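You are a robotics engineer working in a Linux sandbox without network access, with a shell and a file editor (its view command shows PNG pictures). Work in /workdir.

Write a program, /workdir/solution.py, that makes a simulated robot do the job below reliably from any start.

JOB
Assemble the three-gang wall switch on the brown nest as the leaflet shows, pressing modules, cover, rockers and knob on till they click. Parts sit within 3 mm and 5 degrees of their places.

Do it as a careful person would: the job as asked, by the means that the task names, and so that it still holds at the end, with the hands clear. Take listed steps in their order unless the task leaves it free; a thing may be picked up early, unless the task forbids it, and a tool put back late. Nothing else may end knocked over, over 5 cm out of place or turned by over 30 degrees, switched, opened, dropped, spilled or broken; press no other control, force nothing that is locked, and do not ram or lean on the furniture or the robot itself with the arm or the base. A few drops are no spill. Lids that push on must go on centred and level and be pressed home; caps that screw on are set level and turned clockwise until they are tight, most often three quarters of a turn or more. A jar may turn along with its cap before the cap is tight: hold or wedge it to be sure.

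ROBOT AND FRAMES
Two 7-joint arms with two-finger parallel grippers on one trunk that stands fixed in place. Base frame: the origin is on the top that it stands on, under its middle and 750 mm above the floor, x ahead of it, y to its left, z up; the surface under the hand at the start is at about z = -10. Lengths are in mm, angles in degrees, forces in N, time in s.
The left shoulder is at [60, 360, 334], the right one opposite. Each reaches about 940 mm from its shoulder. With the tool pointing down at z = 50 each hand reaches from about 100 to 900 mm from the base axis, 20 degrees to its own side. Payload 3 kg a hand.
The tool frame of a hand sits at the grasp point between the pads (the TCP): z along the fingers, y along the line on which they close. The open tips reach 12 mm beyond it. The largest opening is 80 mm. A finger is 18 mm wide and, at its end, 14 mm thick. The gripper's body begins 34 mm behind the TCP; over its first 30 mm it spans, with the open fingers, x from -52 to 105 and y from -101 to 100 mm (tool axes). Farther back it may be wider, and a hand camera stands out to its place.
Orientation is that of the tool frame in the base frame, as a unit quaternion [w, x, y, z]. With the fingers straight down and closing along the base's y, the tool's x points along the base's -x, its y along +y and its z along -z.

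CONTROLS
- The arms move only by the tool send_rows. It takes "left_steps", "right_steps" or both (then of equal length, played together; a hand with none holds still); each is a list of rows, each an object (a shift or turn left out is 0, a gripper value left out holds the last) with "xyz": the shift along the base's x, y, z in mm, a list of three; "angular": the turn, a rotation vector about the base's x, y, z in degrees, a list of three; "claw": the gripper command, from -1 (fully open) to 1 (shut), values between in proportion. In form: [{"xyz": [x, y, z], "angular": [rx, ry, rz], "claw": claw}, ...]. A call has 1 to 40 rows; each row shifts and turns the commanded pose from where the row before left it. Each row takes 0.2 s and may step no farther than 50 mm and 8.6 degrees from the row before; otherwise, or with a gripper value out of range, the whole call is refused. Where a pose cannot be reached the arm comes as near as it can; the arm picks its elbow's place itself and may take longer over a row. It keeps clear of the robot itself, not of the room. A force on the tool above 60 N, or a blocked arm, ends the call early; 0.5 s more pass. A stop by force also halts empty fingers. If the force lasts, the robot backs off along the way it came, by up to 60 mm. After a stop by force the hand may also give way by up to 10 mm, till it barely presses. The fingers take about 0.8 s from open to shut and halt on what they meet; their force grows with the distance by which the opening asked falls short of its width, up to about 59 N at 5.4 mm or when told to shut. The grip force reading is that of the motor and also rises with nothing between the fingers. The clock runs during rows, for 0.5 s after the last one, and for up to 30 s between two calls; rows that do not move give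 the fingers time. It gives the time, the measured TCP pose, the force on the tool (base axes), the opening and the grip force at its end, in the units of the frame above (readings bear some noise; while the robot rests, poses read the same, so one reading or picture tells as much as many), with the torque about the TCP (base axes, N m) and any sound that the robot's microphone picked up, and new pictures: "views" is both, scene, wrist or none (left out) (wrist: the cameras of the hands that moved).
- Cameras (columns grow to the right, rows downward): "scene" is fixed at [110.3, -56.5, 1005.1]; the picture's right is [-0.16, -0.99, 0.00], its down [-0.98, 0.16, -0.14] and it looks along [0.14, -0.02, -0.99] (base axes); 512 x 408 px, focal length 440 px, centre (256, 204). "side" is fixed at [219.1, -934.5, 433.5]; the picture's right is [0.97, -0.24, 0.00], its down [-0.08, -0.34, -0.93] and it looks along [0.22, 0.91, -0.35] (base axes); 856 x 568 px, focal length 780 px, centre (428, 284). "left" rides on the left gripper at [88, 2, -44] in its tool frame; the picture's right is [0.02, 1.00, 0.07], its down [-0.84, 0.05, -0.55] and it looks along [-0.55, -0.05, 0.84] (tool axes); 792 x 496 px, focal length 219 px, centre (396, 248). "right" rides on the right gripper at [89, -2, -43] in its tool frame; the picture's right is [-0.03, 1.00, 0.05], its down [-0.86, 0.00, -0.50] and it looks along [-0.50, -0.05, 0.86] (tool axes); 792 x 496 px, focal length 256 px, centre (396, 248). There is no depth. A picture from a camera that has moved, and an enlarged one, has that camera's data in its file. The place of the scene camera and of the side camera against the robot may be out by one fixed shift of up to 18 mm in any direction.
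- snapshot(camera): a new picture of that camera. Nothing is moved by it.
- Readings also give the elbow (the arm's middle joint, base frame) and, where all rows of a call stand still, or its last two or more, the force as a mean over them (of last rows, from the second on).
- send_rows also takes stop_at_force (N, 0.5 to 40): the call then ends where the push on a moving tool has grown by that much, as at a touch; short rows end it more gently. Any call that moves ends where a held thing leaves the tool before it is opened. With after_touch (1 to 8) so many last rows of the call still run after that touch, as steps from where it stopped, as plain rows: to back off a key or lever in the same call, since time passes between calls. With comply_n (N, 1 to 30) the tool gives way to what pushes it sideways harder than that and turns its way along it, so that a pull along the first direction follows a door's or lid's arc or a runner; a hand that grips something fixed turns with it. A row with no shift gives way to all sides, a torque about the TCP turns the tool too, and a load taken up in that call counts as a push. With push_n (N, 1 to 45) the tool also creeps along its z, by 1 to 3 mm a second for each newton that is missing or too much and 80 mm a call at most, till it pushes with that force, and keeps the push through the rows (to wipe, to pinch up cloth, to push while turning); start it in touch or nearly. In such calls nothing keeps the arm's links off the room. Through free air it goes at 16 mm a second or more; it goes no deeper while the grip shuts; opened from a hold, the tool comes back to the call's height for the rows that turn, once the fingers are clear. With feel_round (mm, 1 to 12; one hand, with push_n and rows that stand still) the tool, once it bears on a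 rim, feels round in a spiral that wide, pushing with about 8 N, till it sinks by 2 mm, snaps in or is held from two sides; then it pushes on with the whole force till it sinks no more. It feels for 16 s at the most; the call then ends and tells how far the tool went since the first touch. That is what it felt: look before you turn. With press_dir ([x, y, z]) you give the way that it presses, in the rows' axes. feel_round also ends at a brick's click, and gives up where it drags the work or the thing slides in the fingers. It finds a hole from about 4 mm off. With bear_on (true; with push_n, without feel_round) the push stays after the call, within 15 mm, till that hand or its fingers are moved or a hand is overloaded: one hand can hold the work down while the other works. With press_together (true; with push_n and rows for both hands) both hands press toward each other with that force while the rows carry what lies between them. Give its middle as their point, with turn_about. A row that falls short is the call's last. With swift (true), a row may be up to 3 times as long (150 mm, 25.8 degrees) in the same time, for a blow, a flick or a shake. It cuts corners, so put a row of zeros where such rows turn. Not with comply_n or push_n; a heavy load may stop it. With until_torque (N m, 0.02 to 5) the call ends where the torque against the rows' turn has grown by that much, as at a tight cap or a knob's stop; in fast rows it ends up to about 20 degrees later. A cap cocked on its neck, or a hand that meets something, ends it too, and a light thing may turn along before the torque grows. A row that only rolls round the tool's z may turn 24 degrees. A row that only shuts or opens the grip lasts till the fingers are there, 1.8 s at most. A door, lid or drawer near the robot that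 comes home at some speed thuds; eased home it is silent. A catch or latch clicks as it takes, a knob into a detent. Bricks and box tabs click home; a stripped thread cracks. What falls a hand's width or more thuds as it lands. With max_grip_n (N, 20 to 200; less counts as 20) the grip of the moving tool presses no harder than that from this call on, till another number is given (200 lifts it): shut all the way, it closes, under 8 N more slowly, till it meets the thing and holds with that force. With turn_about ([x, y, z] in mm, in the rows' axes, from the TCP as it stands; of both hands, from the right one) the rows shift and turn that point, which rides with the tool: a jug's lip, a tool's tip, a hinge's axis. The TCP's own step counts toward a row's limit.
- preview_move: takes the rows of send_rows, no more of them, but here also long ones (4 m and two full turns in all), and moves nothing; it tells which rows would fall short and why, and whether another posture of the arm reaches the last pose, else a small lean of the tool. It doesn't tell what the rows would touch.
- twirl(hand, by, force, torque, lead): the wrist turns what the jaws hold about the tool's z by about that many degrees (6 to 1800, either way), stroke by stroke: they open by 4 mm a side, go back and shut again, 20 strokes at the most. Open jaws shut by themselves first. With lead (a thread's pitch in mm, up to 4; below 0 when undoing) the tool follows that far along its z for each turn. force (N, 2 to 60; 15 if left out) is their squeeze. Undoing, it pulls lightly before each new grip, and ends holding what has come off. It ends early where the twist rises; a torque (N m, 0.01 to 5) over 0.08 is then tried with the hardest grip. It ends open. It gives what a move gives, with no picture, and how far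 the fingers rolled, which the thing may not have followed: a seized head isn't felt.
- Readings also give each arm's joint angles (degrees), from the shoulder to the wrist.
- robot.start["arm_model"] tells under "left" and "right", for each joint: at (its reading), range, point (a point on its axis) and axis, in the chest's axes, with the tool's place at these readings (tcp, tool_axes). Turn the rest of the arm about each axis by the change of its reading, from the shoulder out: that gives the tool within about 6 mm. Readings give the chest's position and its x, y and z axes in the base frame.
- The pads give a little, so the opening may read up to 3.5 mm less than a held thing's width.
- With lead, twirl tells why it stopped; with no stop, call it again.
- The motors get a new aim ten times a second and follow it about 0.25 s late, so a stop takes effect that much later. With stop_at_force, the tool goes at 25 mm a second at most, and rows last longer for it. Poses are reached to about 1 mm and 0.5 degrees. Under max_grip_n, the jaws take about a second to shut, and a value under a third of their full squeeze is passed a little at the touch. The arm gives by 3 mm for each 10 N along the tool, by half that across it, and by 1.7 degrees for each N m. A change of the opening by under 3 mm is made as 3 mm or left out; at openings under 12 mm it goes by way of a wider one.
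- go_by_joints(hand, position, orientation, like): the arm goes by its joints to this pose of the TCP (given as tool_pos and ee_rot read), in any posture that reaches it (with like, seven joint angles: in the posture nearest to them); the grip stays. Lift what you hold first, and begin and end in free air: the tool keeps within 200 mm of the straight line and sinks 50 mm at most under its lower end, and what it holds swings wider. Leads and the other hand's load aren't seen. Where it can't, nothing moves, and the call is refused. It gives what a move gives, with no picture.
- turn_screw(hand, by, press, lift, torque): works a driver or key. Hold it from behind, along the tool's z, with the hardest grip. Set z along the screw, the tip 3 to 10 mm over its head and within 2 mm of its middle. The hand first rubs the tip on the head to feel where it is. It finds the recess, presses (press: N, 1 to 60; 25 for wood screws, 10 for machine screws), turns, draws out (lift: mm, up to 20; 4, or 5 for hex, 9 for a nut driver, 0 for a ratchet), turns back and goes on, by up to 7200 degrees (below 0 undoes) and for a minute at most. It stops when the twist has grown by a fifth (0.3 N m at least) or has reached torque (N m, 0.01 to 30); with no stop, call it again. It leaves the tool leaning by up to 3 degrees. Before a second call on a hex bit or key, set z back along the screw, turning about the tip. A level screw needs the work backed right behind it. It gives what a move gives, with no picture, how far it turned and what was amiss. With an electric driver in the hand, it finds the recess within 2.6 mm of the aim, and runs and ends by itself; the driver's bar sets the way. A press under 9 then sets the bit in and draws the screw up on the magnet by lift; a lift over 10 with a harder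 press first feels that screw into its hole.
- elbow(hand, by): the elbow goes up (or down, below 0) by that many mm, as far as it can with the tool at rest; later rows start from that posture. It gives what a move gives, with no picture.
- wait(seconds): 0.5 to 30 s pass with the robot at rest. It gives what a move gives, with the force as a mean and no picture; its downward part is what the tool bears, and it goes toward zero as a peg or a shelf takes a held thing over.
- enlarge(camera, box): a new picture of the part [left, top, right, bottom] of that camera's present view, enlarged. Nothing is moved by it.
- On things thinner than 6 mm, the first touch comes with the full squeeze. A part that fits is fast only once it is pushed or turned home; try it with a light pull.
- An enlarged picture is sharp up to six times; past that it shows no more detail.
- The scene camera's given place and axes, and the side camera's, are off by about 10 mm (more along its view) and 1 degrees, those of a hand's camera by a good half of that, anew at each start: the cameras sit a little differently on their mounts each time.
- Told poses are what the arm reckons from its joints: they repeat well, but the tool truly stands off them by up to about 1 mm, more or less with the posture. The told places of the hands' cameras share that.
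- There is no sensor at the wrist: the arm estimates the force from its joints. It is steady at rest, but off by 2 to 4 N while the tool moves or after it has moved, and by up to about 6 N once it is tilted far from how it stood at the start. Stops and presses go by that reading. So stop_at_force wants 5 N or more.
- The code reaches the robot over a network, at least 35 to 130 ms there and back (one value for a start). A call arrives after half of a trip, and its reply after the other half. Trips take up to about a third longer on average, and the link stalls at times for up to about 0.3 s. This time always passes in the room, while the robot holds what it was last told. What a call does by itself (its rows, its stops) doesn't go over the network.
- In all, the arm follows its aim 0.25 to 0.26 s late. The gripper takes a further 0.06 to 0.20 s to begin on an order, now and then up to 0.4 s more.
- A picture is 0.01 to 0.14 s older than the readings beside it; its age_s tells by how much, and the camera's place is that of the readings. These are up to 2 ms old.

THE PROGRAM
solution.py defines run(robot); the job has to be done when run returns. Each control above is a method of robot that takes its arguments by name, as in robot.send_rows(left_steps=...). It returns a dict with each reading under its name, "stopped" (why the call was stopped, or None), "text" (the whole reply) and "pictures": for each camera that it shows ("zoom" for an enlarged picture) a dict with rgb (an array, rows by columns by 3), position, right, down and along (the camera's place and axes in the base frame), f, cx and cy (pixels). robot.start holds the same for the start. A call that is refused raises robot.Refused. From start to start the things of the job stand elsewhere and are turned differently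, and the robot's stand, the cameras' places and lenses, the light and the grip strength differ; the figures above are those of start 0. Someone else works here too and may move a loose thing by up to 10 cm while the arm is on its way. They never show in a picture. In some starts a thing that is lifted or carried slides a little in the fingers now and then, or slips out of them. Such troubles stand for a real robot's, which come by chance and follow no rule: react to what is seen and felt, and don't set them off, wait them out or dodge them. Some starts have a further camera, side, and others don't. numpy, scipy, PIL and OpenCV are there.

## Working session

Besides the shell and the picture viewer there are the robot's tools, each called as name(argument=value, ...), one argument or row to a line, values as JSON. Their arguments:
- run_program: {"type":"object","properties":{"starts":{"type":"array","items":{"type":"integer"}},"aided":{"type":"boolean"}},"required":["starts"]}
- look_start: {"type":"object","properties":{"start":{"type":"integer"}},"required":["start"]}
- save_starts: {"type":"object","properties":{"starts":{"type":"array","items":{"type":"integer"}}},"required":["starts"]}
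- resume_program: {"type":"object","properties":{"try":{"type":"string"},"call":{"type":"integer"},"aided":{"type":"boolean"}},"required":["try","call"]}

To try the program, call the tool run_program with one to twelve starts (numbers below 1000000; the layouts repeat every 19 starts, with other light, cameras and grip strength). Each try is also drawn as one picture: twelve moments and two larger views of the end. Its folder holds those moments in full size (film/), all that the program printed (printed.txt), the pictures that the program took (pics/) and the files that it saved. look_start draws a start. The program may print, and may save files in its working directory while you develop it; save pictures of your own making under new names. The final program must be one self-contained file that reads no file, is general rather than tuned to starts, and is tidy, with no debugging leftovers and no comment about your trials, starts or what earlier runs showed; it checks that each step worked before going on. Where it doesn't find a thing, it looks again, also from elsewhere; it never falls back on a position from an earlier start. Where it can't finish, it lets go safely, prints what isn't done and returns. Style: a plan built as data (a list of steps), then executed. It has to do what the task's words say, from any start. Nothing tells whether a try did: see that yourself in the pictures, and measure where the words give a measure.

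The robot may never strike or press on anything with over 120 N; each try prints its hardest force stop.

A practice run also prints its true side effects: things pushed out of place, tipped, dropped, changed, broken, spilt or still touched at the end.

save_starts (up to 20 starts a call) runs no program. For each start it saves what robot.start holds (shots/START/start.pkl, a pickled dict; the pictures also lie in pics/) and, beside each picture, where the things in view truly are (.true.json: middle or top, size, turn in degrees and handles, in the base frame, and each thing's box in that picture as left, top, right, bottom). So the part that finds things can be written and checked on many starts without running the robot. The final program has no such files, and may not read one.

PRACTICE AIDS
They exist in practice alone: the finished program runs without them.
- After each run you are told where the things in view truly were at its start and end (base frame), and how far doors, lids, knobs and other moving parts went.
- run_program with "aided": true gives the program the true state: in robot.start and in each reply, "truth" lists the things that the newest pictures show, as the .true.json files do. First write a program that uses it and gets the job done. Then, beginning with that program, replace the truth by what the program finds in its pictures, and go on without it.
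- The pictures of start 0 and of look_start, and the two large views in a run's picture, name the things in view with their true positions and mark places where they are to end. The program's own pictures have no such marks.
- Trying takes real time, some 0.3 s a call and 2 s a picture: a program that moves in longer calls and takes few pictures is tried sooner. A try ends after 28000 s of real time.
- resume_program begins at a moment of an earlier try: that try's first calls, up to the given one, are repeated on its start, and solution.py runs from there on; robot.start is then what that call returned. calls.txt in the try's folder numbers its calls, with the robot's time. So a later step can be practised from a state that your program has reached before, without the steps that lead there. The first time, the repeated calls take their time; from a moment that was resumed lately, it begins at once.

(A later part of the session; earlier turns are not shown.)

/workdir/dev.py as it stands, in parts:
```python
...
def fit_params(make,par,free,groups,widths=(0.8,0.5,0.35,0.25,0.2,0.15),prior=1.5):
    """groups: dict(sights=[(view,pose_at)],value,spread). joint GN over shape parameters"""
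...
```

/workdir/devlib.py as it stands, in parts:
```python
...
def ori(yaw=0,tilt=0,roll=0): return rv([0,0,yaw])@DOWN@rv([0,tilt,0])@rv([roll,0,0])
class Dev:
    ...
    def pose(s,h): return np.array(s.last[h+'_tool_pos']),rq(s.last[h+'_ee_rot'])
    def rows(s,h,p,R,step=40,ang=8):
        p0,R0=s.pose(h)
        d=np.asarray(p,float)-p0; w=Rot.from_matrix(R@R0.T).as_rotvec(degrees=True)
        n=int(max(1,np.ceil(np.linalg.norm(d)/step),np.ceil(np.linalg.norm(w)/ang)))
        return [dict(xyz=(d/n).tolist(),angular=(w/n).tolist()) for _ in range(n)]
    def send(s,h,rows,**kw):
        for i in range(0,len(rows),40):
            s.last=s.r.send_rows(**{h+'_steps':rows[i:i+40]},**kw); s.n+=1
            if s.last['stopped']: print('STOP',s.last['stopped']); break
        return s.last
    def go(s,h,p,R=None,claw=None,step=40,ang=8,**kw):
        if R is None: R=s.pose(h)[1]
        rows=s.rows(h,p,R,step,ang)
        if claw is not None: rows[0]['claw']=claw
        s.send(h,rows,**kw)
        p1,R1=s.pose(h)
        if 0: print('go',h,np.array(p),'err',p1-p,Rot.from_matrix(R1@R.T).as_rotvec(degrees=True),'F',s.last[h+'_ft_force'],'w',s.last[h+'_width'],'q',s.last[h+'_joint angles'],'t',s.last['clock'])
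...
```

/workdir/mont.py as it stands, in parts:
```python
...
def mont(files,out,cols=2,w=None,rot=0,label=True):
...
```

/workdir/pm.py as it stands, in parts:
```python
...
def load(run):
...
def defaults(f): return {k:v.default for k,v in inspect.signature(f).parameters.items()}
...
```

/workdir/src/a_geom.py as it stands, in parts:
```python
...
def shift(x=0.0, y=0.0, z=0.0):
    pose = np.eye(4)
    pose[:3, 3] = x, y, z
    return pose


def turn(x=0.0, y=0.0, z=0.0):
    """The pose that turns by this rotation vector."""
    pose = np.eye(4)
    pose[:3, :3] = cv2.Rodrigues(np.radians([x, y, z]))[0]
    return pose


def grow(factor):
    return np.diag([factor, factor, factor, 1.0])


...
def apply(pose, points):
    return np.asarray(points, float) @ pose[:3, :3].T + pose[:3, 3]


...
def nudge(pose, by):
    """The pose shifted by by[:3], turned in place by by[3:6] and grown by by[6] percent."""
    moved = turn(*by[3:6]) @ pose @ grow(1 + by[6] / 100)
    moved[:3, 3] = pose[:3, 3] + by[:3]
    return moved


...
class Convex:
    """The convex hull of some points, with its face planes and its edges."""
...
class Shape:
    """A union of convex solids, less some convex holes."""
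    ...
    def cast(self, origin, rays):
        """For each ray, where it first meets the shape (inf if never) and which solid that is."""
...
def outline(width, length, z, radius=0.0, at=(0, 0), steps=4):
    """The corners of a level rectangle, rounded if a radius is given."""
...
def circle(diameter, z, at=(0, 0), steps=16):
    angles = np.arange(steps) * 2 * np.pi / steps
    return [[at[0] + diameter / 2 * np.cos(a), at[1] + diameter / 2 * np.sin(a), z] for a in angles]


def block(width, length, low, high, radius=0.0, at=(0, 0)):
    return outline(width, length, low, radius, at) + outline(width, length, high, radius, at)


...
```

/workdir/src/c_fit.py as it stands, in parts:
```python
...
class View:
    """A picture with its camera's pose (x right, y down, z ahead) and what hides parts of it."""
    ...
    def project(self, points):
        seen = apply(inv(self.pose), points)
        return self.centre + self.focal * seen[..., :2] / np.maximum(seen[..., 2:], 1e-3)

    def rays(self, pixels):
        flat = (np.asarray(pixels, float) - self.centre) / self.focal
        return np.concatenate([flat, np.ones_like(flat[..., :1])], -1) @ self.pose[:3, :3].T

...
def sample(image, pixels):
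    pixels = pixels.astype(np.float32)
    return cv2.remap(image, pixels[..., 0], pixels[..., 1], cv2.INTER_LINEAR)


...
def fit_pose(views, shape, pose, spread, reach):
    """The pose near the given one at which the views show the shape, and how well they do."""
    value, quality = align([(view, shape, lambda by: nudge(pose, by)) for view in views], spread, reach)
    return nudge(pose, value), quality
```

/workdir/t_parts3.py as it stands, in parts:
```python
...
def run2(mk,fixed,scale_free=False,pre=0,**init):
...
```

View /workdir/v/a.png

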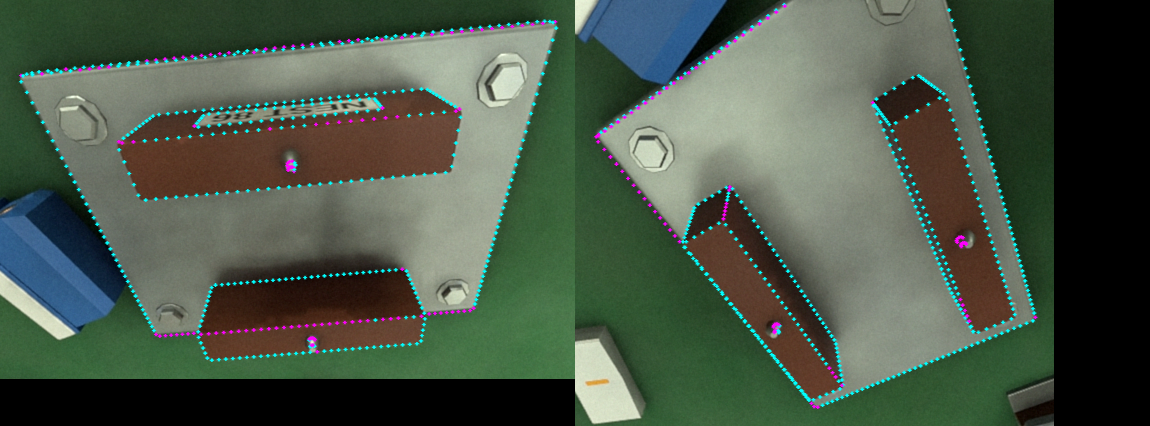

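```bash
cd /workdir && cat > t_parts4.py <<'EOF'
exec(open('t_parts3.py').read().split('import io')[0])
def nest(pw=138.,pl=100.,c=1.,ph=8.,bw=74.9,bl=13.55,by=30.87,bh=33.3,lw=44.4,l0=14.,l1=26.3,ox=57.,oy=38.,od=15.,oh=9.5):
    return Shape([Convex(block(pw,pl,c,ph-c)+block(pw-2*c,pl-2*c,0,ph))]+[Convex(block(bw,bl,ph,bh,at=(0,s*by))) for s in(-1,1)]+[Convex(block(lw,1,l0,l1,at=(0,-by-bl/2+.4)))]+[Convex(rod(od,ph,oh,(a*ox,b*oy),10)) for a in(-1,1) for b in(-1,1)],spacing=2.5)
par,g2=run2(nest,['c'],False,16)
print([round(float(g['sights'][0][1](g['value'])[2,3]),1) for g in g2[::3]])
EOF
python3 t_parts4.py
cat > src/b_shapes.py <<'EOF'
# ----------------------------------------------------------------------------------------------
# What the things look like, at their nominal size
# Seen from the nest's label, x points to the right, y away and z up.
# ----------------------------------------------------------------------------------------------

BAR_TOP, GRID_TOP, SLOT_PITCH = 33.2, 38.0, 22.9


def finger_shape():
    """The finger on the tool's +y side, at an opening of zero."""
    def layer(half_width, inner, outer):
        corner = [(half_width - 4.12 * (1 - np.cos(a)), 11.94 - 4.12 * (1 - np.sin(a)))
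                  for a in np.linspace(0, np.pi / 2, 5)]
        return [[side * x, y, z] for x, z in corner + [(half_width, -5.53)]
                for side in (-1, 1) for y in (inner, outer)]
    shank = [[side * x, y, z] for side in (-1, 1) for x, y, z in
             ((9.03, 7.99, -6), (9.03, 15.6, -6), (10.37, 18.24, -24), (10.37, 26.11, -24))]
    vee = ((-2.28, -0.03), (2.28, -0.03), (0, 1.51))
    grooves = [Convex([[u, y, z] for u, y in vee for z in (-5.53, 11.94)]),
               Convex([[x, y, 3.3 + u] for u, y in vee for x in (-8.71, 8.71)])]
    return Shape([Convex(layer(8.71, -0.03, 9.46), "black"), Convex(layer(8.77, 9.46, 14.36), "white"),
                  Convex(shank, "white")], grooves, 1.0)


def nest_shape():
    solids = [Convex(block(137.6, 99.6, 1, 7) + block(135.6, 97.6, 0, 8), "steel"),
              Convex(block(44.4, 1, 13.9, 26.2, at=(0, -37.25)), "white")]
    solids += [Convex(block(74.9, 13.55, 8, BAR_TOP, at=(0, y)), "brown") for y in (-30.87, 30.87)]
    return Shape(solids, spacing=2.5)


def grid_shape():
    slots = [Convex(block(21.55, 43.55, 0, 4.8, at=(k * SLOT_PITCH, 0))) for k in (-1, 0, 1)]
    bores = [Convex(rod(5.9, 0, 4.8, (0, y), 12)) for y in (-30.87, 30.87)]
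    return Shape([Convex(block(79.7, 79.7, 0, 4.8, 3.1), "grey")], slots + bores, 2.5)


def module_solids(colour):
    return [Convex(outline(17.6, 38.45, -18.2) + block(21.2, 42.8, -13.2, 0), colour),
            Convex(block(21.9, 47.7, 0, 1.7), colour)]


def switch_shape(colour, mark):
    head = Convex(block(18.9, 39.95, 1.7, 7.35) + outline(17, 37.8, 8.75), colour)
    marks = [Convex(block(8, 8, 8.2, 8.8, at=(0, y)), mark) for y in (-10, 10)]
    return Shape(module_solids(colour) + [head] + marks)


def dimmer_shape():
    return Shape(module_solids("blue") + [Convex(block(21.7, 47.45, 1.7, 9.7), "white"),
                                          Convex(rod(6.05, 9.7, 17.8) + circle(3.5, 19.75), "steel")])


def rocker_shape(colour):
    halves = [Convex([[x, side * y, z] for x in (-11.25, 11.25)
                      for y, z in ((-4, 0.3), (-4, 6.8), (0, 0), (23.9, 0), (23.9, 8.85))], colour)
              for side in (-1, 1)]
    return Shape(halves + [Convex(block(9.7, 2.5, 6.8, 7.35), "amber")], [Convex(block(19.5, 40.6, 0, 5))])


def knob_shape():
    body = Convex(rod(21.05, 0, 12.8, steps=32) + circle(19.1, 14, steps=32), "white")
    return Shape([body, Convex(rod(15.05, 13, 14.05, steps=32), "tan")], [Convex(rod(6.4, 0, 9))])


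def cover_shape():
    body = Convex(block(86, 86, 0, 9.35, 4.3) + outline(82.7, 82.7, 11, 4), "tan")
    return Shape([body], [Convex(block(69.15, 48.85, 3.9, 11)), Convex(block(80.6, 80.6, 0, 3.9, 3))], 2.5)


FINGER = finger_shape()


EOF
cat > t_col.py <<'EOF'
from pm import *
G=pickle.load(open('v/G.pkl','rb'))
SH={'light switch module':switch_shape('black','copper'),'heater switch module':switch_shape('orange','dark'),'dimmer module':dimmer_shape(),'white rocker':rocker_shape('white'),'red rocker':rocker_shape('red'),'dimmer knob':knob_shape(),'cover frame':cover_shape(),'grid frame':grid_shape(),'nest':nest_shape()}
def cols(v,sh,P):
    px=np.mgrid[0:792:4,0:496:4].reshape(2,-1).T;I=inv(P)
    t,k=sh.cast(apply(I,v.pose[:3,3]),v.rays(px)@I[:3,:3].T);c=cv2.blur(v.rgb,(3,3))[px[:,1],px[:,0]].astype(float)
    names=np.array([s.colour for s in sh.solids])[k];names[~np.isfinite(t)]='mat'
    return {n:c[names==n] for n in set(names)}
def ft(c): l=np.log(c+4);return np.stack([l[:,0]-l[:,1],l[:,2]-l[:,1],l.max(1)],1)
W={}
for s in(0,4,15,10):
    L,T=load(f'runs/005_start{s}')
    for h in('left','right'):
        o=[]
        for l in L:
            if l['cam']==h and l['tag'] in('cal','calfull','survey','leaflet'):
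                v=l['view'];c=[cols(v,*sc).get('white') for sc in v.screens];c=[a for a in c if a is not None]
                if c:
                    f=np.median(ft(np.vstack(c)),0);o.append(l['tag'][:4]+str(f))
                    if l['tag']=='cal': W[s]=f
        print(s,h[0],*o)
A={}
for k,g in G.items():
    for s,n,V,P in g:
        V=[View(a,b,c,d) for a,b,c,d,e in V];r=16 if n=='nest' else 3
        P,q=fit_pose(V,SH[n],P,[r,r,4,0,0,10,1],r)
        for v in V:
            for m,c in cols(v,SH[n],P).items():
                if m=='mat' and n in('nest','grid frame'): continue
                A.setdefault(m,{}).setdefault(s,[]).append(ft(c)-W[s])
for m in A:
    print(m.ljust(7),' | '.join(' '.join('%5.2f..%5.2f'%tuple(np.percentile(np.vstack(c)[:,i],[10,90])) for i in range(3)) for s,c in A[m].items()))
EOF
python3 t_col.py
```

```text
nest Q 0.69 pw=138.69, pl=99.47, ph=7.87(±0.14), bw=75.07, bl=13.66, by=30.84, bh=33.12(±0.14), lw=44.57(±0.25), l0=13.82(±0.21), l1=26.39(±0.23), ox=57.81, oy=37.81, od=12.77, oh=8.88(±0.16)

Q 0.51 pw=138.93(±0.09), pl=99.53, ph=7.91, bw=74.84, bl=13.50, by=30.83, bh=33.39, lw=44.59(±0.09), l0=13.77, l1=26.14(±0.08), ox=57.64, oy=37.84, od=12.54, oh=9.31
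[-9.8, -9.8, -2.0, -0.7, -7.7, -8.2, -6.3, -6.0]
0 l calf[-0.04  0.03  5.37] cal[-0.07 -0.02  5.5 ] cal[-0.07  0.    5.38] cal[-0.07 -0.02  5.51] surv[-0.03  0.02  5.34] leaf[-0.08 -0.01  4.89]
0 r calf[ 0.01 -0.04  5.46] cal[-0.04 -0.03  5.41] cal[-0.04 -0.03  5.47] cal[-0.04 -0.03  5.46] surv[ 0.   -0.04  5.54] leaf[-0.04 -0.03  5.53]
4 l calf[0.01 0.01 5.16] cal[0.05 0.05 5.  ] cal[0.06 0.05 5.1 ] cal[0.06 0.05 5.48] surv[0.02 0.01 5.06] leaf[0.05 0.04 4.9 ]
4 r calf[-0.05 -0.09  5.15] cal[0.04 0.06 5.42] cal[0.04 0.05 5.41] cal[0.05 0.06 5.44] surv[-0.05 -0.08  5.17] leaf[0.03 0.05 4.94]
15 l calf[ 0.   -0.04  4.98] cal[-0.06 -0.12  4.93] cal[-0.06 -0.12  5.23] cal[-0.06 -0.12  5.14] surv[ 0.   -0.04  4.97] leaf[-0.06 -0.12  4.71]
15 r calf[-0.06 -0.09  5.01] cal[-0.05 -0.12  5.18] cal[-0.07 -0.11  5.2 ] cal[-0.06 -0.12  4.96] surv[-0.05 -0.1   4.87] leaf[-0.06 -0.11  5.26]
10 l calf[-0.02 -0.02  5.19] cal[ 0.03 -0.04  5.01] cal[ 0.05 -0.06  5.06] cal[ 0.04 -0.04  5.08] surv[-0.01 -0.03  5.19] leaf[ 0.04 -0.05  5.28]
10 r calf[ 0.02 -0.01  5.2 ] cal[ 0.06 -0.04  5.27] cal[ 0.06 -0.04  5.13] cal[ 0.06 -0.04  5.38] surv[ 0.02 -0.02  5.15] leaf[ 0.06 -0.05  4.84]
black   -0.14..-0.01 -0.02.. 0.06 -2.47..-1.64 | -0.13.. 0.04 -0.10.. 0.04 -2.28..-1.40
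mat     -0.45..-0.32 -0.25..-0.15 -1.61..-1.08 | -0.32..-0.24 -0.31..-0.24 -1.55..-1.13 | -0.47..-0.32 -0.40..-0.29 -1.15..-0.68 | -0.64..-0.02 -0.26..-0.10 -1.37..-0.84
copper  -0.23..-0.12 -0.31..-0.17 -1.94..-1.81 |  0.15.. 0.25 -1.06..-0.73 -1.94..-1.79
orange   0.62.. 0.72 -0.86..-0.48 -0.83..-0.21 |  0.57.. 0.64 -0.82..-0.53 -0.98..-0.38 |  0.63.. 0.69 -0.71..-0.50 -0.57.. 0.00 |  0.62.. 0.70 -1.35..-0.80 -0.85..-0.18
dark     0.19.. 0.41 -0.84..-0.63 -1.97..-1.47 |  0.24.. 0.50 -0.76..-0.56 -1.52..-1.24 |  0.28.. 0.52 -1.20..-0.85 -1.57..-1.09
steel   -0.04.. 0.03 -0.01.. 0.04 -1.16..-0.59 | -0.01.. 0.03 -0.03.. 0.00 -1.06..-0.46 | -0.00.. 0.03 -0.01.. 0.02 -0.65..-0.14 | -0.03.. 0.01 -0.02.. 0.00 -0.99..-0.38
blue    -0.68..-0.39  0.43.. 0.55 -1.51..-0.70 | -0.51..-0.34  0.41.. 0.51 -1.22..-0.61 | -0.56..-0.41  0.45.. 0.53 -1.00..-0.31 | -0.55..-0.38  0.50.. 0.60 -1.10..-0.56
white   -0.03.. 0.03 -0.02.. 0.02 -0.98..-0.21 | -0.03.. 0.03 -0.06..-0.01 -1.20..-0.34 | -0.01.. 0.04 -0.06.. 0.01 -0.83.. 0.05 | -0.01.. 0.03 -0.04.. 0.02 -0.85..-0.15
amber    0.34.. 0.41 -0.96..-0.49 -0.55..-0.18 |  0.38.. 1.52 -0.98.. 0.30 -0.55..-0.29 |  0.36.. 0.44 -1.56..-0.72 -0.08.. 0.05 |  0.36.. 0.45 -1.62..-0.63 -0.43..-0.14
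red      0.44.. 1.34 -0.19.. 0.10 -1.70..-0.54 |  0.83.. 1.66  0.07.. 0.36 -1.29..-0.48 |  0.62.. 1.58 -0.51..-0.06 -0.75..-0.14 |  0.51.. 1.71 -0.29..-0.00 -1.26..-0.41
tan      0.12.. 0.19 -0.38..-0.23 -1.22..-0.57 |  0.15.. 0.23 -0.44..-0.23 -1.00..-0.43 |  0.15.. 0.24 -0.45..-0.22 -0.68.. 0.02 |  0.12.. 0.21 -0.56..-0.38 -1.01..-0.36
grey    -0.08..-0.05  0.03.. 0.07 -1.46..-0.92 | -0.02.. 0.00 -0.00.. 0.03 -1.34..-0.86 | -0.02.. 0.01  0.01.. 0.05 -1.24..-0.60 | -0.04..-0.02  0.01.. 0.04 -1.44..-0.86
brown    0.34.. 0.53 -0.32..-0.13 -2.10..-1.00 |  0.33.. 0.51 -0.32..-0.16 -1.97..-0.93 |  0.29.. 0.55 -0.25..-0.07 -1.34..-0.65 |  0.34.. 0.55 -0.34..-0.15 -1.76..-0.86
```

```bash
cd /workdir && cat > exp4.py <<'EOF'
def run(robot):
    d=Dev(robot); h='right'
    def show(t): print(t,d.last[h+'_tool_pos'],d.last[h+'_ee_rot'],d.last[h+'_joint angles'],d.last[h+'_ft_force'],d.last['clock'])
    d.go('left',[400,330,380],ori(0)); d.go('left',[250,620,380],ori(45))
    d.go(h,[400,-330,300],ori(0)); d.go(h,[350,-60,100],ori(0)); show('arr')
    for k in range(3): d.send(h,[{}]); show('zero')
    for s in([.3,0,0],[.3,0,0],[0,.3,0],[0,-.6,0],[0,0,.5],[1,1,0],[0,0,-20]):
        d.send(h,[dict(xyz=s)]); show(s)
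    d.send(h,[{}]); show('zero')
    d.send(h,[dict(angular=[.5,0,0])]); show('ang')
    d.send(h,[dict(xyz=[0,0,-10])],stop_at_force=8); show('sf')
    d.last=robot.wait(seconds=1); show('wait')
    d.go(h,[350,-60,150],ori(0))
    def quat(R): q=Rot.from_matrix(R).as_quat(); return [q[3],q[0],q[1],q[2]]
    R=ori(-90,62)
    t=time.time(); r=robot.preview_move(right_steps=d.rows(h,[350,-60,120],R)); print(r['text'],time.time()-t)
    d.go(h,[350,-60,120],R); show('tilt'); d.send(h,[{}]); show('zero'); d.send(h,[{}]*5); show('zero5')
    d.go(h,[350,-60,150],ori(0)); show('back')
    for like in([0,0,40,150,0,30,40],[80,0,-40,150,0,30,40],[80,60,-70,150,60,30,40]):
        t=time.time()
        try: d.last=robot.go_by_joints(hand=h,position=[350,-100,150],orientation=quat(ori(0)),like=like)
        except robot.Refused as e: print(e)
        show('gbj'); print(time.time()-t)
        d.go(h,[350,-100,100],ori(0)); show('down'); d.send(h,[{}]*10); show('zero10')
    print(d.last['text'][-400:])
    for p,R in(([120,-60,30],ori(0)),([90,-87,20],ori(90)),([90,-87,20],ori(0)),([60,0,200],ori(90)),([117,-494,30],ori(-67,35)),([200,300,30],ori(0))):
        p0,R0=d.pose(h)
        r=robot.preview_move(right_steps=[dict(xyz=(p-p0).tolist(),angular=Rot.from_matrix(R@R0.T).as_rotvec(degrees=True).tolist())]); print(p,r['text'])
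    d.go(h,[360,-200,60],ori(0),claw=1); d.go(h,[360,-200,8],ori(0)); show('pre')
    d.send(h,[dict(xyz=[0,0,-1])]*12,stop_at_force=6); show('touch'); print(d.last['text'][:200])
    d.send(h,[{}]*2); show('zero')
    d.send(h,[dict(xyz=[0,0,-3])]); show('3')
    d.send(h,[{}]*2); show('zero')
    d.send(h,[dict(xyz=[0,0,-3])]); show('3')
    d.send(h,[{}]*8,push_n=45); show('push'); print(d.last['text'][:200],[k for k in d.last])
    d.send(h,[{}]*2); show('zero')
    d.send(h,[dict(xyz=[0,0,30])]); show('up')
EOF
cat devlib.py exp4.py > solution.py
```

```text
(no output)
```

run_program(
  starts=[0],
  aided=true,
)

```text
start 0: the program ran to its end; ended at 61 s after 49 calls; force stops 0; side effects: none; picture: runs/007_start0/film.png
truly, at the start (base frame, mm): grid frame middle [268.0, 83.0, 5.0], turned -84.0 degrees; light switch module middle [226.0, -328.0, 0.0], turned 81.0 degrees; dimmer module middle [471.0, -25.0, 1.0], turned -121.0 degrees; heater switch module middle [538.0, -270.0, 0.0], turned 139.0 degrees; cover frame middle [167.0, -153.0, -5.0], turned 119.0 degrees; white rocker middle [490.0, -249.0, -5.0], turned -18.0 degrees; red rocker middle [437.0, -72.0, -5.0], turned -44.0 degrees; dimmer knob middle [159.0, -267.0, -3.0], turned 29.0 degrees; boxed wall switch middle [651.0, -420.0, 88.0], turned -54.0 degrees; switch leaflet middle [629.0, 34.0, 125.0], turned -82.0 degrees; boxed wall switch middle [653.0, -419.0, 49.0], turned -57.0 degrees; boxed wall switch middle [654.0, -418.0, 10.0], turned -60.0 degrees; switch bench bin middle [625.0, 350.0, 20.0], turned -83.0 degrees
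truly, at the end (base frame, mm): grid frame middle [268.0, 83.0, 5.0], turned -84.0 degrees; light switch module middle [226.0, -328.0, 0.0], turned 81.0 degrees; dimmer module middle [471.0, -25.0, 1.0], turned -121.0 degrees; heater switch module middle [538.0, -270.0, 0.0], turned 139.0 degrees; cover frame middle [167.0, -153.0, -5.0], turned 119.0 degrees; white rocker middle [490.0, -249.0, -5.0], turned -18.0 degrees; red rocker middle [437.0, -72.0, -5.0], turned -44.0 degrees; dimmer knob middle [159.0, -267.0, -3.0], turned 29.0 degrees; switch leaflet middle [629.0, 34.0, 125.0], turned -82.0 degrees; boxed wall switch middle [654.0, -418.0, 10.0], turned -60.0 degrees; boxed wall switch middle [653.0, -419.0, 49.0], turned -57.0 degrees; boxed wall switch middle [651.0, -420.0, 88.0], turned -54.0 degrees
ed by [-21.0, 21.0, 0.0] degrees about the base axes)
[117, -494, 30] right hand would fall short: row 1 (row 1: joint 4 at its end (1 is at the shoulder); short by 290.0 mm and 47.0 degrees; another posture of the arm reaches the last pose)
[200, 300, 30] right hand would fall short: row 1 (row 1: the arm would meet the robot's body; short by 50.0 mm and 0.0 degrees; no clear posture reaches the last pose from here)
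pre [360.0, -199.6, 7.9] [-0.001, -0.002, 1.0, 0.001] [31.2, 20.5, 2.7, 161.3, 23.8, -1.9, 9.7] [-0.5, -0.4, -0.3] 51.0
STOP stopped in row 8 (right hand): the force on the tool changed by as much as was asked; the commanded pose now lies on the row's line, as far along as the tool got
touch [359.9, -199.9, 2.8] [-0.002, -0.001, 1.0, 0.0] [30.5, 21.6, 3.3, 160.9, 23.8, -2.6, 9.7] [-0.7, 0.0, 0.1] 53.2
clock: 53.2
left_tool_pos: [252.5, 619.8, 379.9]
left_ee_rot: [-0.003, -0.382, 0.924, 0.001]
left_ft_force: [-0.2, -0.9, -1.7]
left_torque: [0.17, -0.05, -0.15]
left_width: 80.0
left_finger_force: 0.0
zero [360.0, -199.9, 2.8] [-0.002, -0.001, 1.0, 0.001] [30.5, 21.6, 3.3, 160.9, 23.8, -2.6, 9.6] [-0.6, -0.3, 0.3] 54.2
3 [359.9, -199.9, 2.8] [-0.001, -0.001, 1.0, 0.0] [30.5, 21.7, 3.3, 161.0, 23.8, -2.8, 9.7] [-2.8, -1.2, 8.8] 54.9
zero [359.9, -199.9, 2.8] [0.0, -0.001, 1.0, 0.0] [30.5, 21.7, 3.3, 161.0, 23.8, -2.9, 9.7] [-2.7, -1.1, 9.2] 55.9
3 [359.9, -199.9, 2.8] [0.0, -0.001, 1.0, 0.0] [30.5, 21.7, 3.4, 161.0, 23.9, -3.0, 9.7] [-5.2, -2.1, 18.3] 56.6
push [359.9, -199.9, 2.7] [0.001, -0.001, 1.0, 0.001] [30.3, 21.8, 3.5, 161.0, 23.9, -3.1, 9.6] [-9.8, -5.2, 42.7] 58.8
clock: 58.8
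left_tool_pos: [252.3, 619.9, 379.9]
left_ee_rot: [-0.003, -0.382, 0.924, 0.001]
left_ft_force: [-0.1, -1.0, -1.6]
left_mean force: [-0.15, -0.9, -1.7]
left_torque: [0.18, -0.03, -0.15]
le ['stopped', 'text', 'clock', 'left_tool_pos', 'left_ee_rot', 'left_ft_force', 'left_mean force', 'left_torque', 'left_width', 'left_finger_force', 'left_joint angles', 'left_elbow', 'right_tool_pos', 'right_ee_rot', 'right_ft_force', 'right_mean force', 'right_torque', 'right_width', 'right_finger_force', 'right_joint angles', 'right_elbow', "right joints allow a turn about the tool's z of", 'chest position', 'chest axes', 'truth', 'pictures']
zero [359.9, -199.9, 2.7] [0.001, -0.001, 1.0, 0.001] [30.3, 21.8, 3.5, 161.0, 23.9, -3.1, 9.6] [-10.1, -5.2, 43.0] 59.8
up [360.4, -199.8, 18.5] [0.001, -0.001, 1.0, 0.001] [33.7, 17.9, 0.3, 162.2, 23.6, -0.2, 10.2] [-1.0, -0.4, -0.2] 60.5
```

```bash
cd /workdir && cut -c1-420 $(ls -d runs/* | tail -1)/printed.txt | sed 's/, /,/g' | head -60
```

```text
arr [349.6,-59.5,99.6] [0.0,0.001,1.0,-0.002] [15.7,7.8,28.3,152.8,-10.6,20.9,53.8] [-0.8,-0.7,-0.8] 9.9
zero [350.0,-59.9,99.7] [0.0,0.001,1.0,0.0] [15.5,7.7,28.4,152.9,-10.3,20.6,53.4] [-0.4,-0.8,-0.9] 11.4
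zero [350.1,-59.9,99.7] [0.0,0.001,1.0,0.0] [15.5,7.7,28.4,152.9,-10.3,20.6,53.4] [-0.4,-0.9,-0.8] 12.2
zero [350.0,-59.9,99.7] [0.0,0.001,1.0,0.0] [15.5,7.7,28.4,152.9,-10.3,20.6,53.4] [-0.3,-1.0,-0.8] 13.0
[0.3,0,0] [350.0,-59.9,99.7] [0.0,0.001,1.0,0.0] [15.5,7.7,28.4,152.9,-10.3,20.6,53.4] [-0.5,-0.9,-0.8] 13.7
[0.3,0,0] [350.1,-59.9,99.7] [0.0,0.001,1.0,0.0] [15.5,7.7,28.4,152.9,-10.3,20.6,53.4] [-0.5,-0.8,-0.9] 14.5
[0,0.3,0] [350.0,-59.9,99.7] [0.0,0.001,1.0,0.0] [15.5,7.7,28.4,152.9,-10.3,20.6,53.4] [-0.4,-0.8,-0.7] 15.2
[0,-0.6,0] [350.0,-59.9,99.7] [0.0,0.001,1.0,0.0] [15.5,7.7,28.4,152.9,-10.3,20.6,53.4] [-0.3,-0.7,-0.8] 16.0
[0,0,0.5] [350.0,-59.9,99.7] [0.0,0.001,1.0,0.0] [15.5,7.7,28.4,152.9,-10.3,20.6,53.4] [-0.3,-0.7,-1.0] 16.8
[1,1,0] [351.0,-59.2,99.4] [0.0,0.001,1.0,0.0] [15.6,7.9,28.3,152.6,-10.5,20.7,53.5] [-0.2,-1.4,-1.1] 17.6
[0,0,-20] [351.1,-59.5,79.2] [0.0,0.001,1.0,0.0] [17.5,12.0,25.0,152.0,-16.5,17.8,57.8] [-0.8,0.8,-0.8] 18.4
zero [351.2,-59.6,79.3] [0.0,0.001,1.0,0.001] [17.5,12.0,25.0,152.0,-16.5,17.8,57.8] [-0.6,0.7,-0.9] 19.1
ang [351.1,-59.8,79.2] [0.0,0.001,1.0,0.004] [17.1,11.9,25.2,152.3,-16.1,17.1,57.3] [-0.7,0.6,-0.6] 19.9
sf [351.3,-59.4,69.1] [0.0,0.001,1.0,0.005] [18.7,14.0,23.1,151.8,-18.9,15.8,59.5] [-0.1,-0.6,-0.2] 20.8
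wait [351.3,-59.7,69.2] [0.0,0.001,1.0,0.005] [18.7,13.9,23.1,151.8,-18.9,15.8,59.4] [-0.2,-0.6,-0.2] 22.4
every row is in reach 0.06762075424194336
tilt [350.8,-60.2,121.1] [-0.362,0.607,0.605,0.366] [6.2,7.6,24.2,156.5,111.2,51.8,15.9] [2.1,-0.2,1.0] 27.1
zero [350.7,-60.1,121.1] [-0.362,0.606,0.607,0.364] [6.2,7.6,24.2,156.5,111.1,51.8,16.0] [2.0,-0.3,0.8] 27.9
zero5 [350.6,-60.1,121.1] [-0.362,0.606,0.607,0.364] [6.2,7.6,24.2,156.5,111.0,51.8,16.0] [2.0,-0.1,0.9] 29.4
back [350.4,-59.2,150.0] [-0.002,-0.001,1.0,0.0] [15.1,-2.3,31.3,152.8,2.8,29.3,43.9] [-1.4,-0.1,0.0] 32.8
gbj [350.4,-100.2,150.1] [-0.003,0.0,1.0,0.002] [9.4,-7.3,34.1,157.9,9.3,28.5,35.0] [-0.6,0.4,-1.4] 33.7
0.40260767936706543
down [349.6,-99.8,100.0] [0.002,0.0,1.0,0.0] [6.7,4.1,33.6,158.0,-7.5,18.5,47.3] [-0.5,0.8,0.2] 34.7
zero10 [349.3,-100.2,100.0] [0.002,0.0,1.0,0.001] [6.6,4.0,33.7,158.2,-7.2,18.4,47.1] [-0.1,0.6,-0.2] 37.2
gbj [350.1,-100.0,149.8] [0.001,0.0,1.0,-0.003] [75.1,-7.3,-34.9,157.9,-9.4,28.5,48.7] [0.1,0.0,-1.0] 40.0
1.0957674980163574
down [350.2,-100.1,100.6] [-0.003,0.0,1.0,0.003] [77.4,4.0,-33.9,157.9,8.3,19.0,35.7] [-1.0,0.4,0.5] 40.9
zero10 [350.0,-100.1,100.7] [-0.003,0.0,1.0,0.003] [77.4,3.9,-34.0,157.9,8.0,19.0,35.9] [-1.1,0.5,0.2] 43.5
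gbj [350.7,-99.9,150.3] [-0.002,0.001,1.0,0.002] [56.8,-6.4,-15.7,158.1,-3.0,28.1,43.9] [-0.5,-0.8,-0.1] 44.9
0.5778071880340576
down [349.5,-100.3,100.1] [0.002,0.001,1.0,-0.003] [57.1,3.4,-14.6,158.1,1.6,18.7,41.0] [0.1,-2.1,0.8] 45.8
zero10 [349.4,-100.4,100.0] [0.002,0.001,1.0,-0.003] [57.1,3.4,-14.6,158.1,1.5,18.6,41.1] [-0.1,-1.9,0.6] 48.4
t_force: [-0.1,-1.9,0.6]
right_mean force: [0.09,-1.99,0.71]
right_torque: [0.21,0.11,0.13]
right_width: 80.0
right_finger_force: 0.1
right_joint angles: [57.1,3.4,-14.6,158.1,1.5,18.6,41.1]
right_elbow: [130.9,-287.9,645.1]
right joints allow a turn about the tool's z of: [80.0,-250.0]
chest position: [0.2,0.1,334.0]
chest axes: [[1.0,0.0,0.0],[0.0,1.0,0.0],[0.0,0.0,1.0]]
[120,-60,30] every row is in reach
[90,-87,20] every row is in reach
[90,-87,20] every row is in reach
[60,0,200] right hand would fall short: row 1 (row 1: the arm would meet the robot's body; short by 34.0 mm and 9.0 degrees; no clear posture reaches the last pose from here; it does with the tool turned by [-21.0,21.0,0.0] degrees about the base axes)
[117,-494,30] right hand would fall short: row 1 (row 1: joint 4 at its end (1 is at the shoulder); short by 290.0 mm and 47.0 degrees; another posture of the arm reaches the last pose)
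[200,300,30] right hand would fall short: row 1 (row 1: the arm would meet the robot's body; short by 50.0 mm and 0.0 degrees; no clear posture reaches the last pose from here)
pre [360.0,-199.6,7.9] [-0.001,-0.002,1.0,0.001] [31.2,20.5,2.7,161.3,23.8,-1.9,9.7] [-0.5,-0.4,-0.3] 51.0
STOP stopped in row 8 (right hand): the force on the tool changed by as much as was asked; the commanded pose now lies on the row's line,as far along as the tool got
touch [359.9,-199.9,2.8] [-0.002,-0.001,1.0,0.0] [30.5,21.6,3.3,160.9,23.8,-2.6,9.7] [-0.7,0.0,0.1] 53.2
clock: 53.2
left_tool_pos: [252.5,619.8,379.9]
left_ee_rot: [-0.003,-0.382,0.924,0.001]
left_ft_force: [-0.2,-0.9,-1.7]
left_torque: [0.17,-0.05,-0.15]
left_width: 80.0
left_finger_force: 0.0
zero [360.0,-199.9,2.8] [-0.002,-0.001,1.0,0.001] [30.5,21.6,3.3,160.9,23.8,-2.6,9.6] [-0.6,-0.3,0.3] 54.2
3 [359.9,-199.9,2.8] [-0.001,-0.001,1.0,0.0] [30.5,21.7,3.3,161.0,23.8,-2.8,9.7] [-2.8,-1.2,8.8] 54.9
```

```bash
cd /workdir && sed -i 's/block(137.6, 99.6, 1, 7) + block(135.6, 97.6, 0, 8)/block(139.2, 99.6, 1, 7) + block(137.2, 97.6, 0, 8)/; s/^BAR_TOP, GRID_TOP, SLOT_PITCH = .*/BAR_TOP, GRID_TOP, SLOT_PITCH = 33.4, 38.2, 22.9/' src/b_shapes.py && cat > t_static.py <<'EOF'
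from pm import *
def ortho(v,x0,x1,y0,y1,z,res):
    X,Y=np.meshgrid(np.arange(x1,x0,-res),np.arange(y1,y0,-res),indexing='ij')
    im=sample(v.rgb,v.project(np.stack([X,Y,X*0+z],-1)));im=np.clip(im*1.8,0,255).astype(np.uint8)
    for x in range(-200,800,50):
        r=int((x1-x)/res);cv2.line(im,(0,r),(2000,r),(255,255,0),1) if 0 else None
        for y in range(-800,800,50):
            c=int((y1-y)/res);cv2.circle(im,(c,r),1,(255,255,0),-1)
            if x%100==0 and y%100==0: cv2.putText(im,f'{x},{y}',(c+2,r-2),0,.33,(255,255,0))
    return im
L,T=load('runs/005_start4')
v=[l['view'] for l in L if l['tag']=='calfull'];ims=[ortho(v[1],-130,230,-520,120,0,.85),ortho(v[0],-130,230,-120,520,0,.85)]
def leaf(w=420.,l=321.,a=55.,z0=2.5,t=4.):
    T=shift(0,0,z0)@turn(x=a)
    return Shape([Convex(apply(T,block(w,l,-t,0,at=(0,l/2))))],spacing=8)
groups=[];LL={}
for s in(1,2,3,5,6,10,11,14):
    L,T=load(f'runs/006_start{s}');t=T['switch leaflet'];k=t['size'][0]/420
    P=shift(*t['centre'])@turn(z=t['yaw'])@shift(0,-t['size'][1]/2,-t['size'][2]/2)@grow(k)
    V=[l['view'] for l in L if l['tag'] in('survey','leaflet')];LL[s]={l['tag']:l['view'] for l in L if l['tag'] in('leaflet','p3','p8')}
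    P,q=fit_pose(V,leaf(),P,[8,8,1,0,0,2,0],8)
    groups.append(dict(s=s,sights=[(v,lambda by,P=P:nudge(P,by)) for v in V],spread=[3,3,.5,0,0,1,0],value=np.zeros(7)))
par=fit_params(leaf,defaults(leaf),list(defaults(leaf)),groups,(3,2,2,1.5,1,1),5)
for g in(groups[2],groups[5]):
    P=g['sights'][0][1](g['value'])@shift(0,0,par['z0'])@turn(x=par['a']);row=[]
    for tag,(u0,v1) in(('p3',(5,240)),('p8',(105,115))):
        v=LL[g['s']][tag];U,W=np.meshgrid(u0+np.arange(376)/4,v1-np.arange(376)/4)
        im=sample(v.rgb,v.project(apply(P,np.stack([U,W,0*U],-1))))
        for u in range(0,210,10):
            for w in range(0,300,10):
                c=(int((u-u0)*4),int((v1-w)*4));cv2.circle(im,c,1,(0,255,255),-1)
                if u%50==0 and w%50==0: cv2.putText(im,f'{u},{w}',c,0,.35,(0,0,255))
        row.append(im)
    ims.append(np.hstack(row))
L,T=load('runs/005_start15');g=T['grid frame'];print(g)
ims+=[np.hstack([ortho(l['view'],g['centre'][0]-70,g['centre'][0]+70,g['centre'][1]-75,g['centre'][1]+75,z,.4) for l in L if l['tag']=='near:grid frame'][::2]) for z in(-5,4)]
mont(ims,'v/a.png',2)
EOF
python3 t_static.py
```

```text
Q 0.53 w=419.48(±0.30), l=322.09(±0.39), a=56.09(±0.11), z0=1.79(±0.42), t=2.76(±0.89)
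{'name': 'grid frame', 'centre': [192.0, 179.0, 6.0], 'size': [80.0, 80.0, 5.0], 'yaw': -96.0, 'tilt': 0, 'foot_top_z': [4.0, 9.0]}
```

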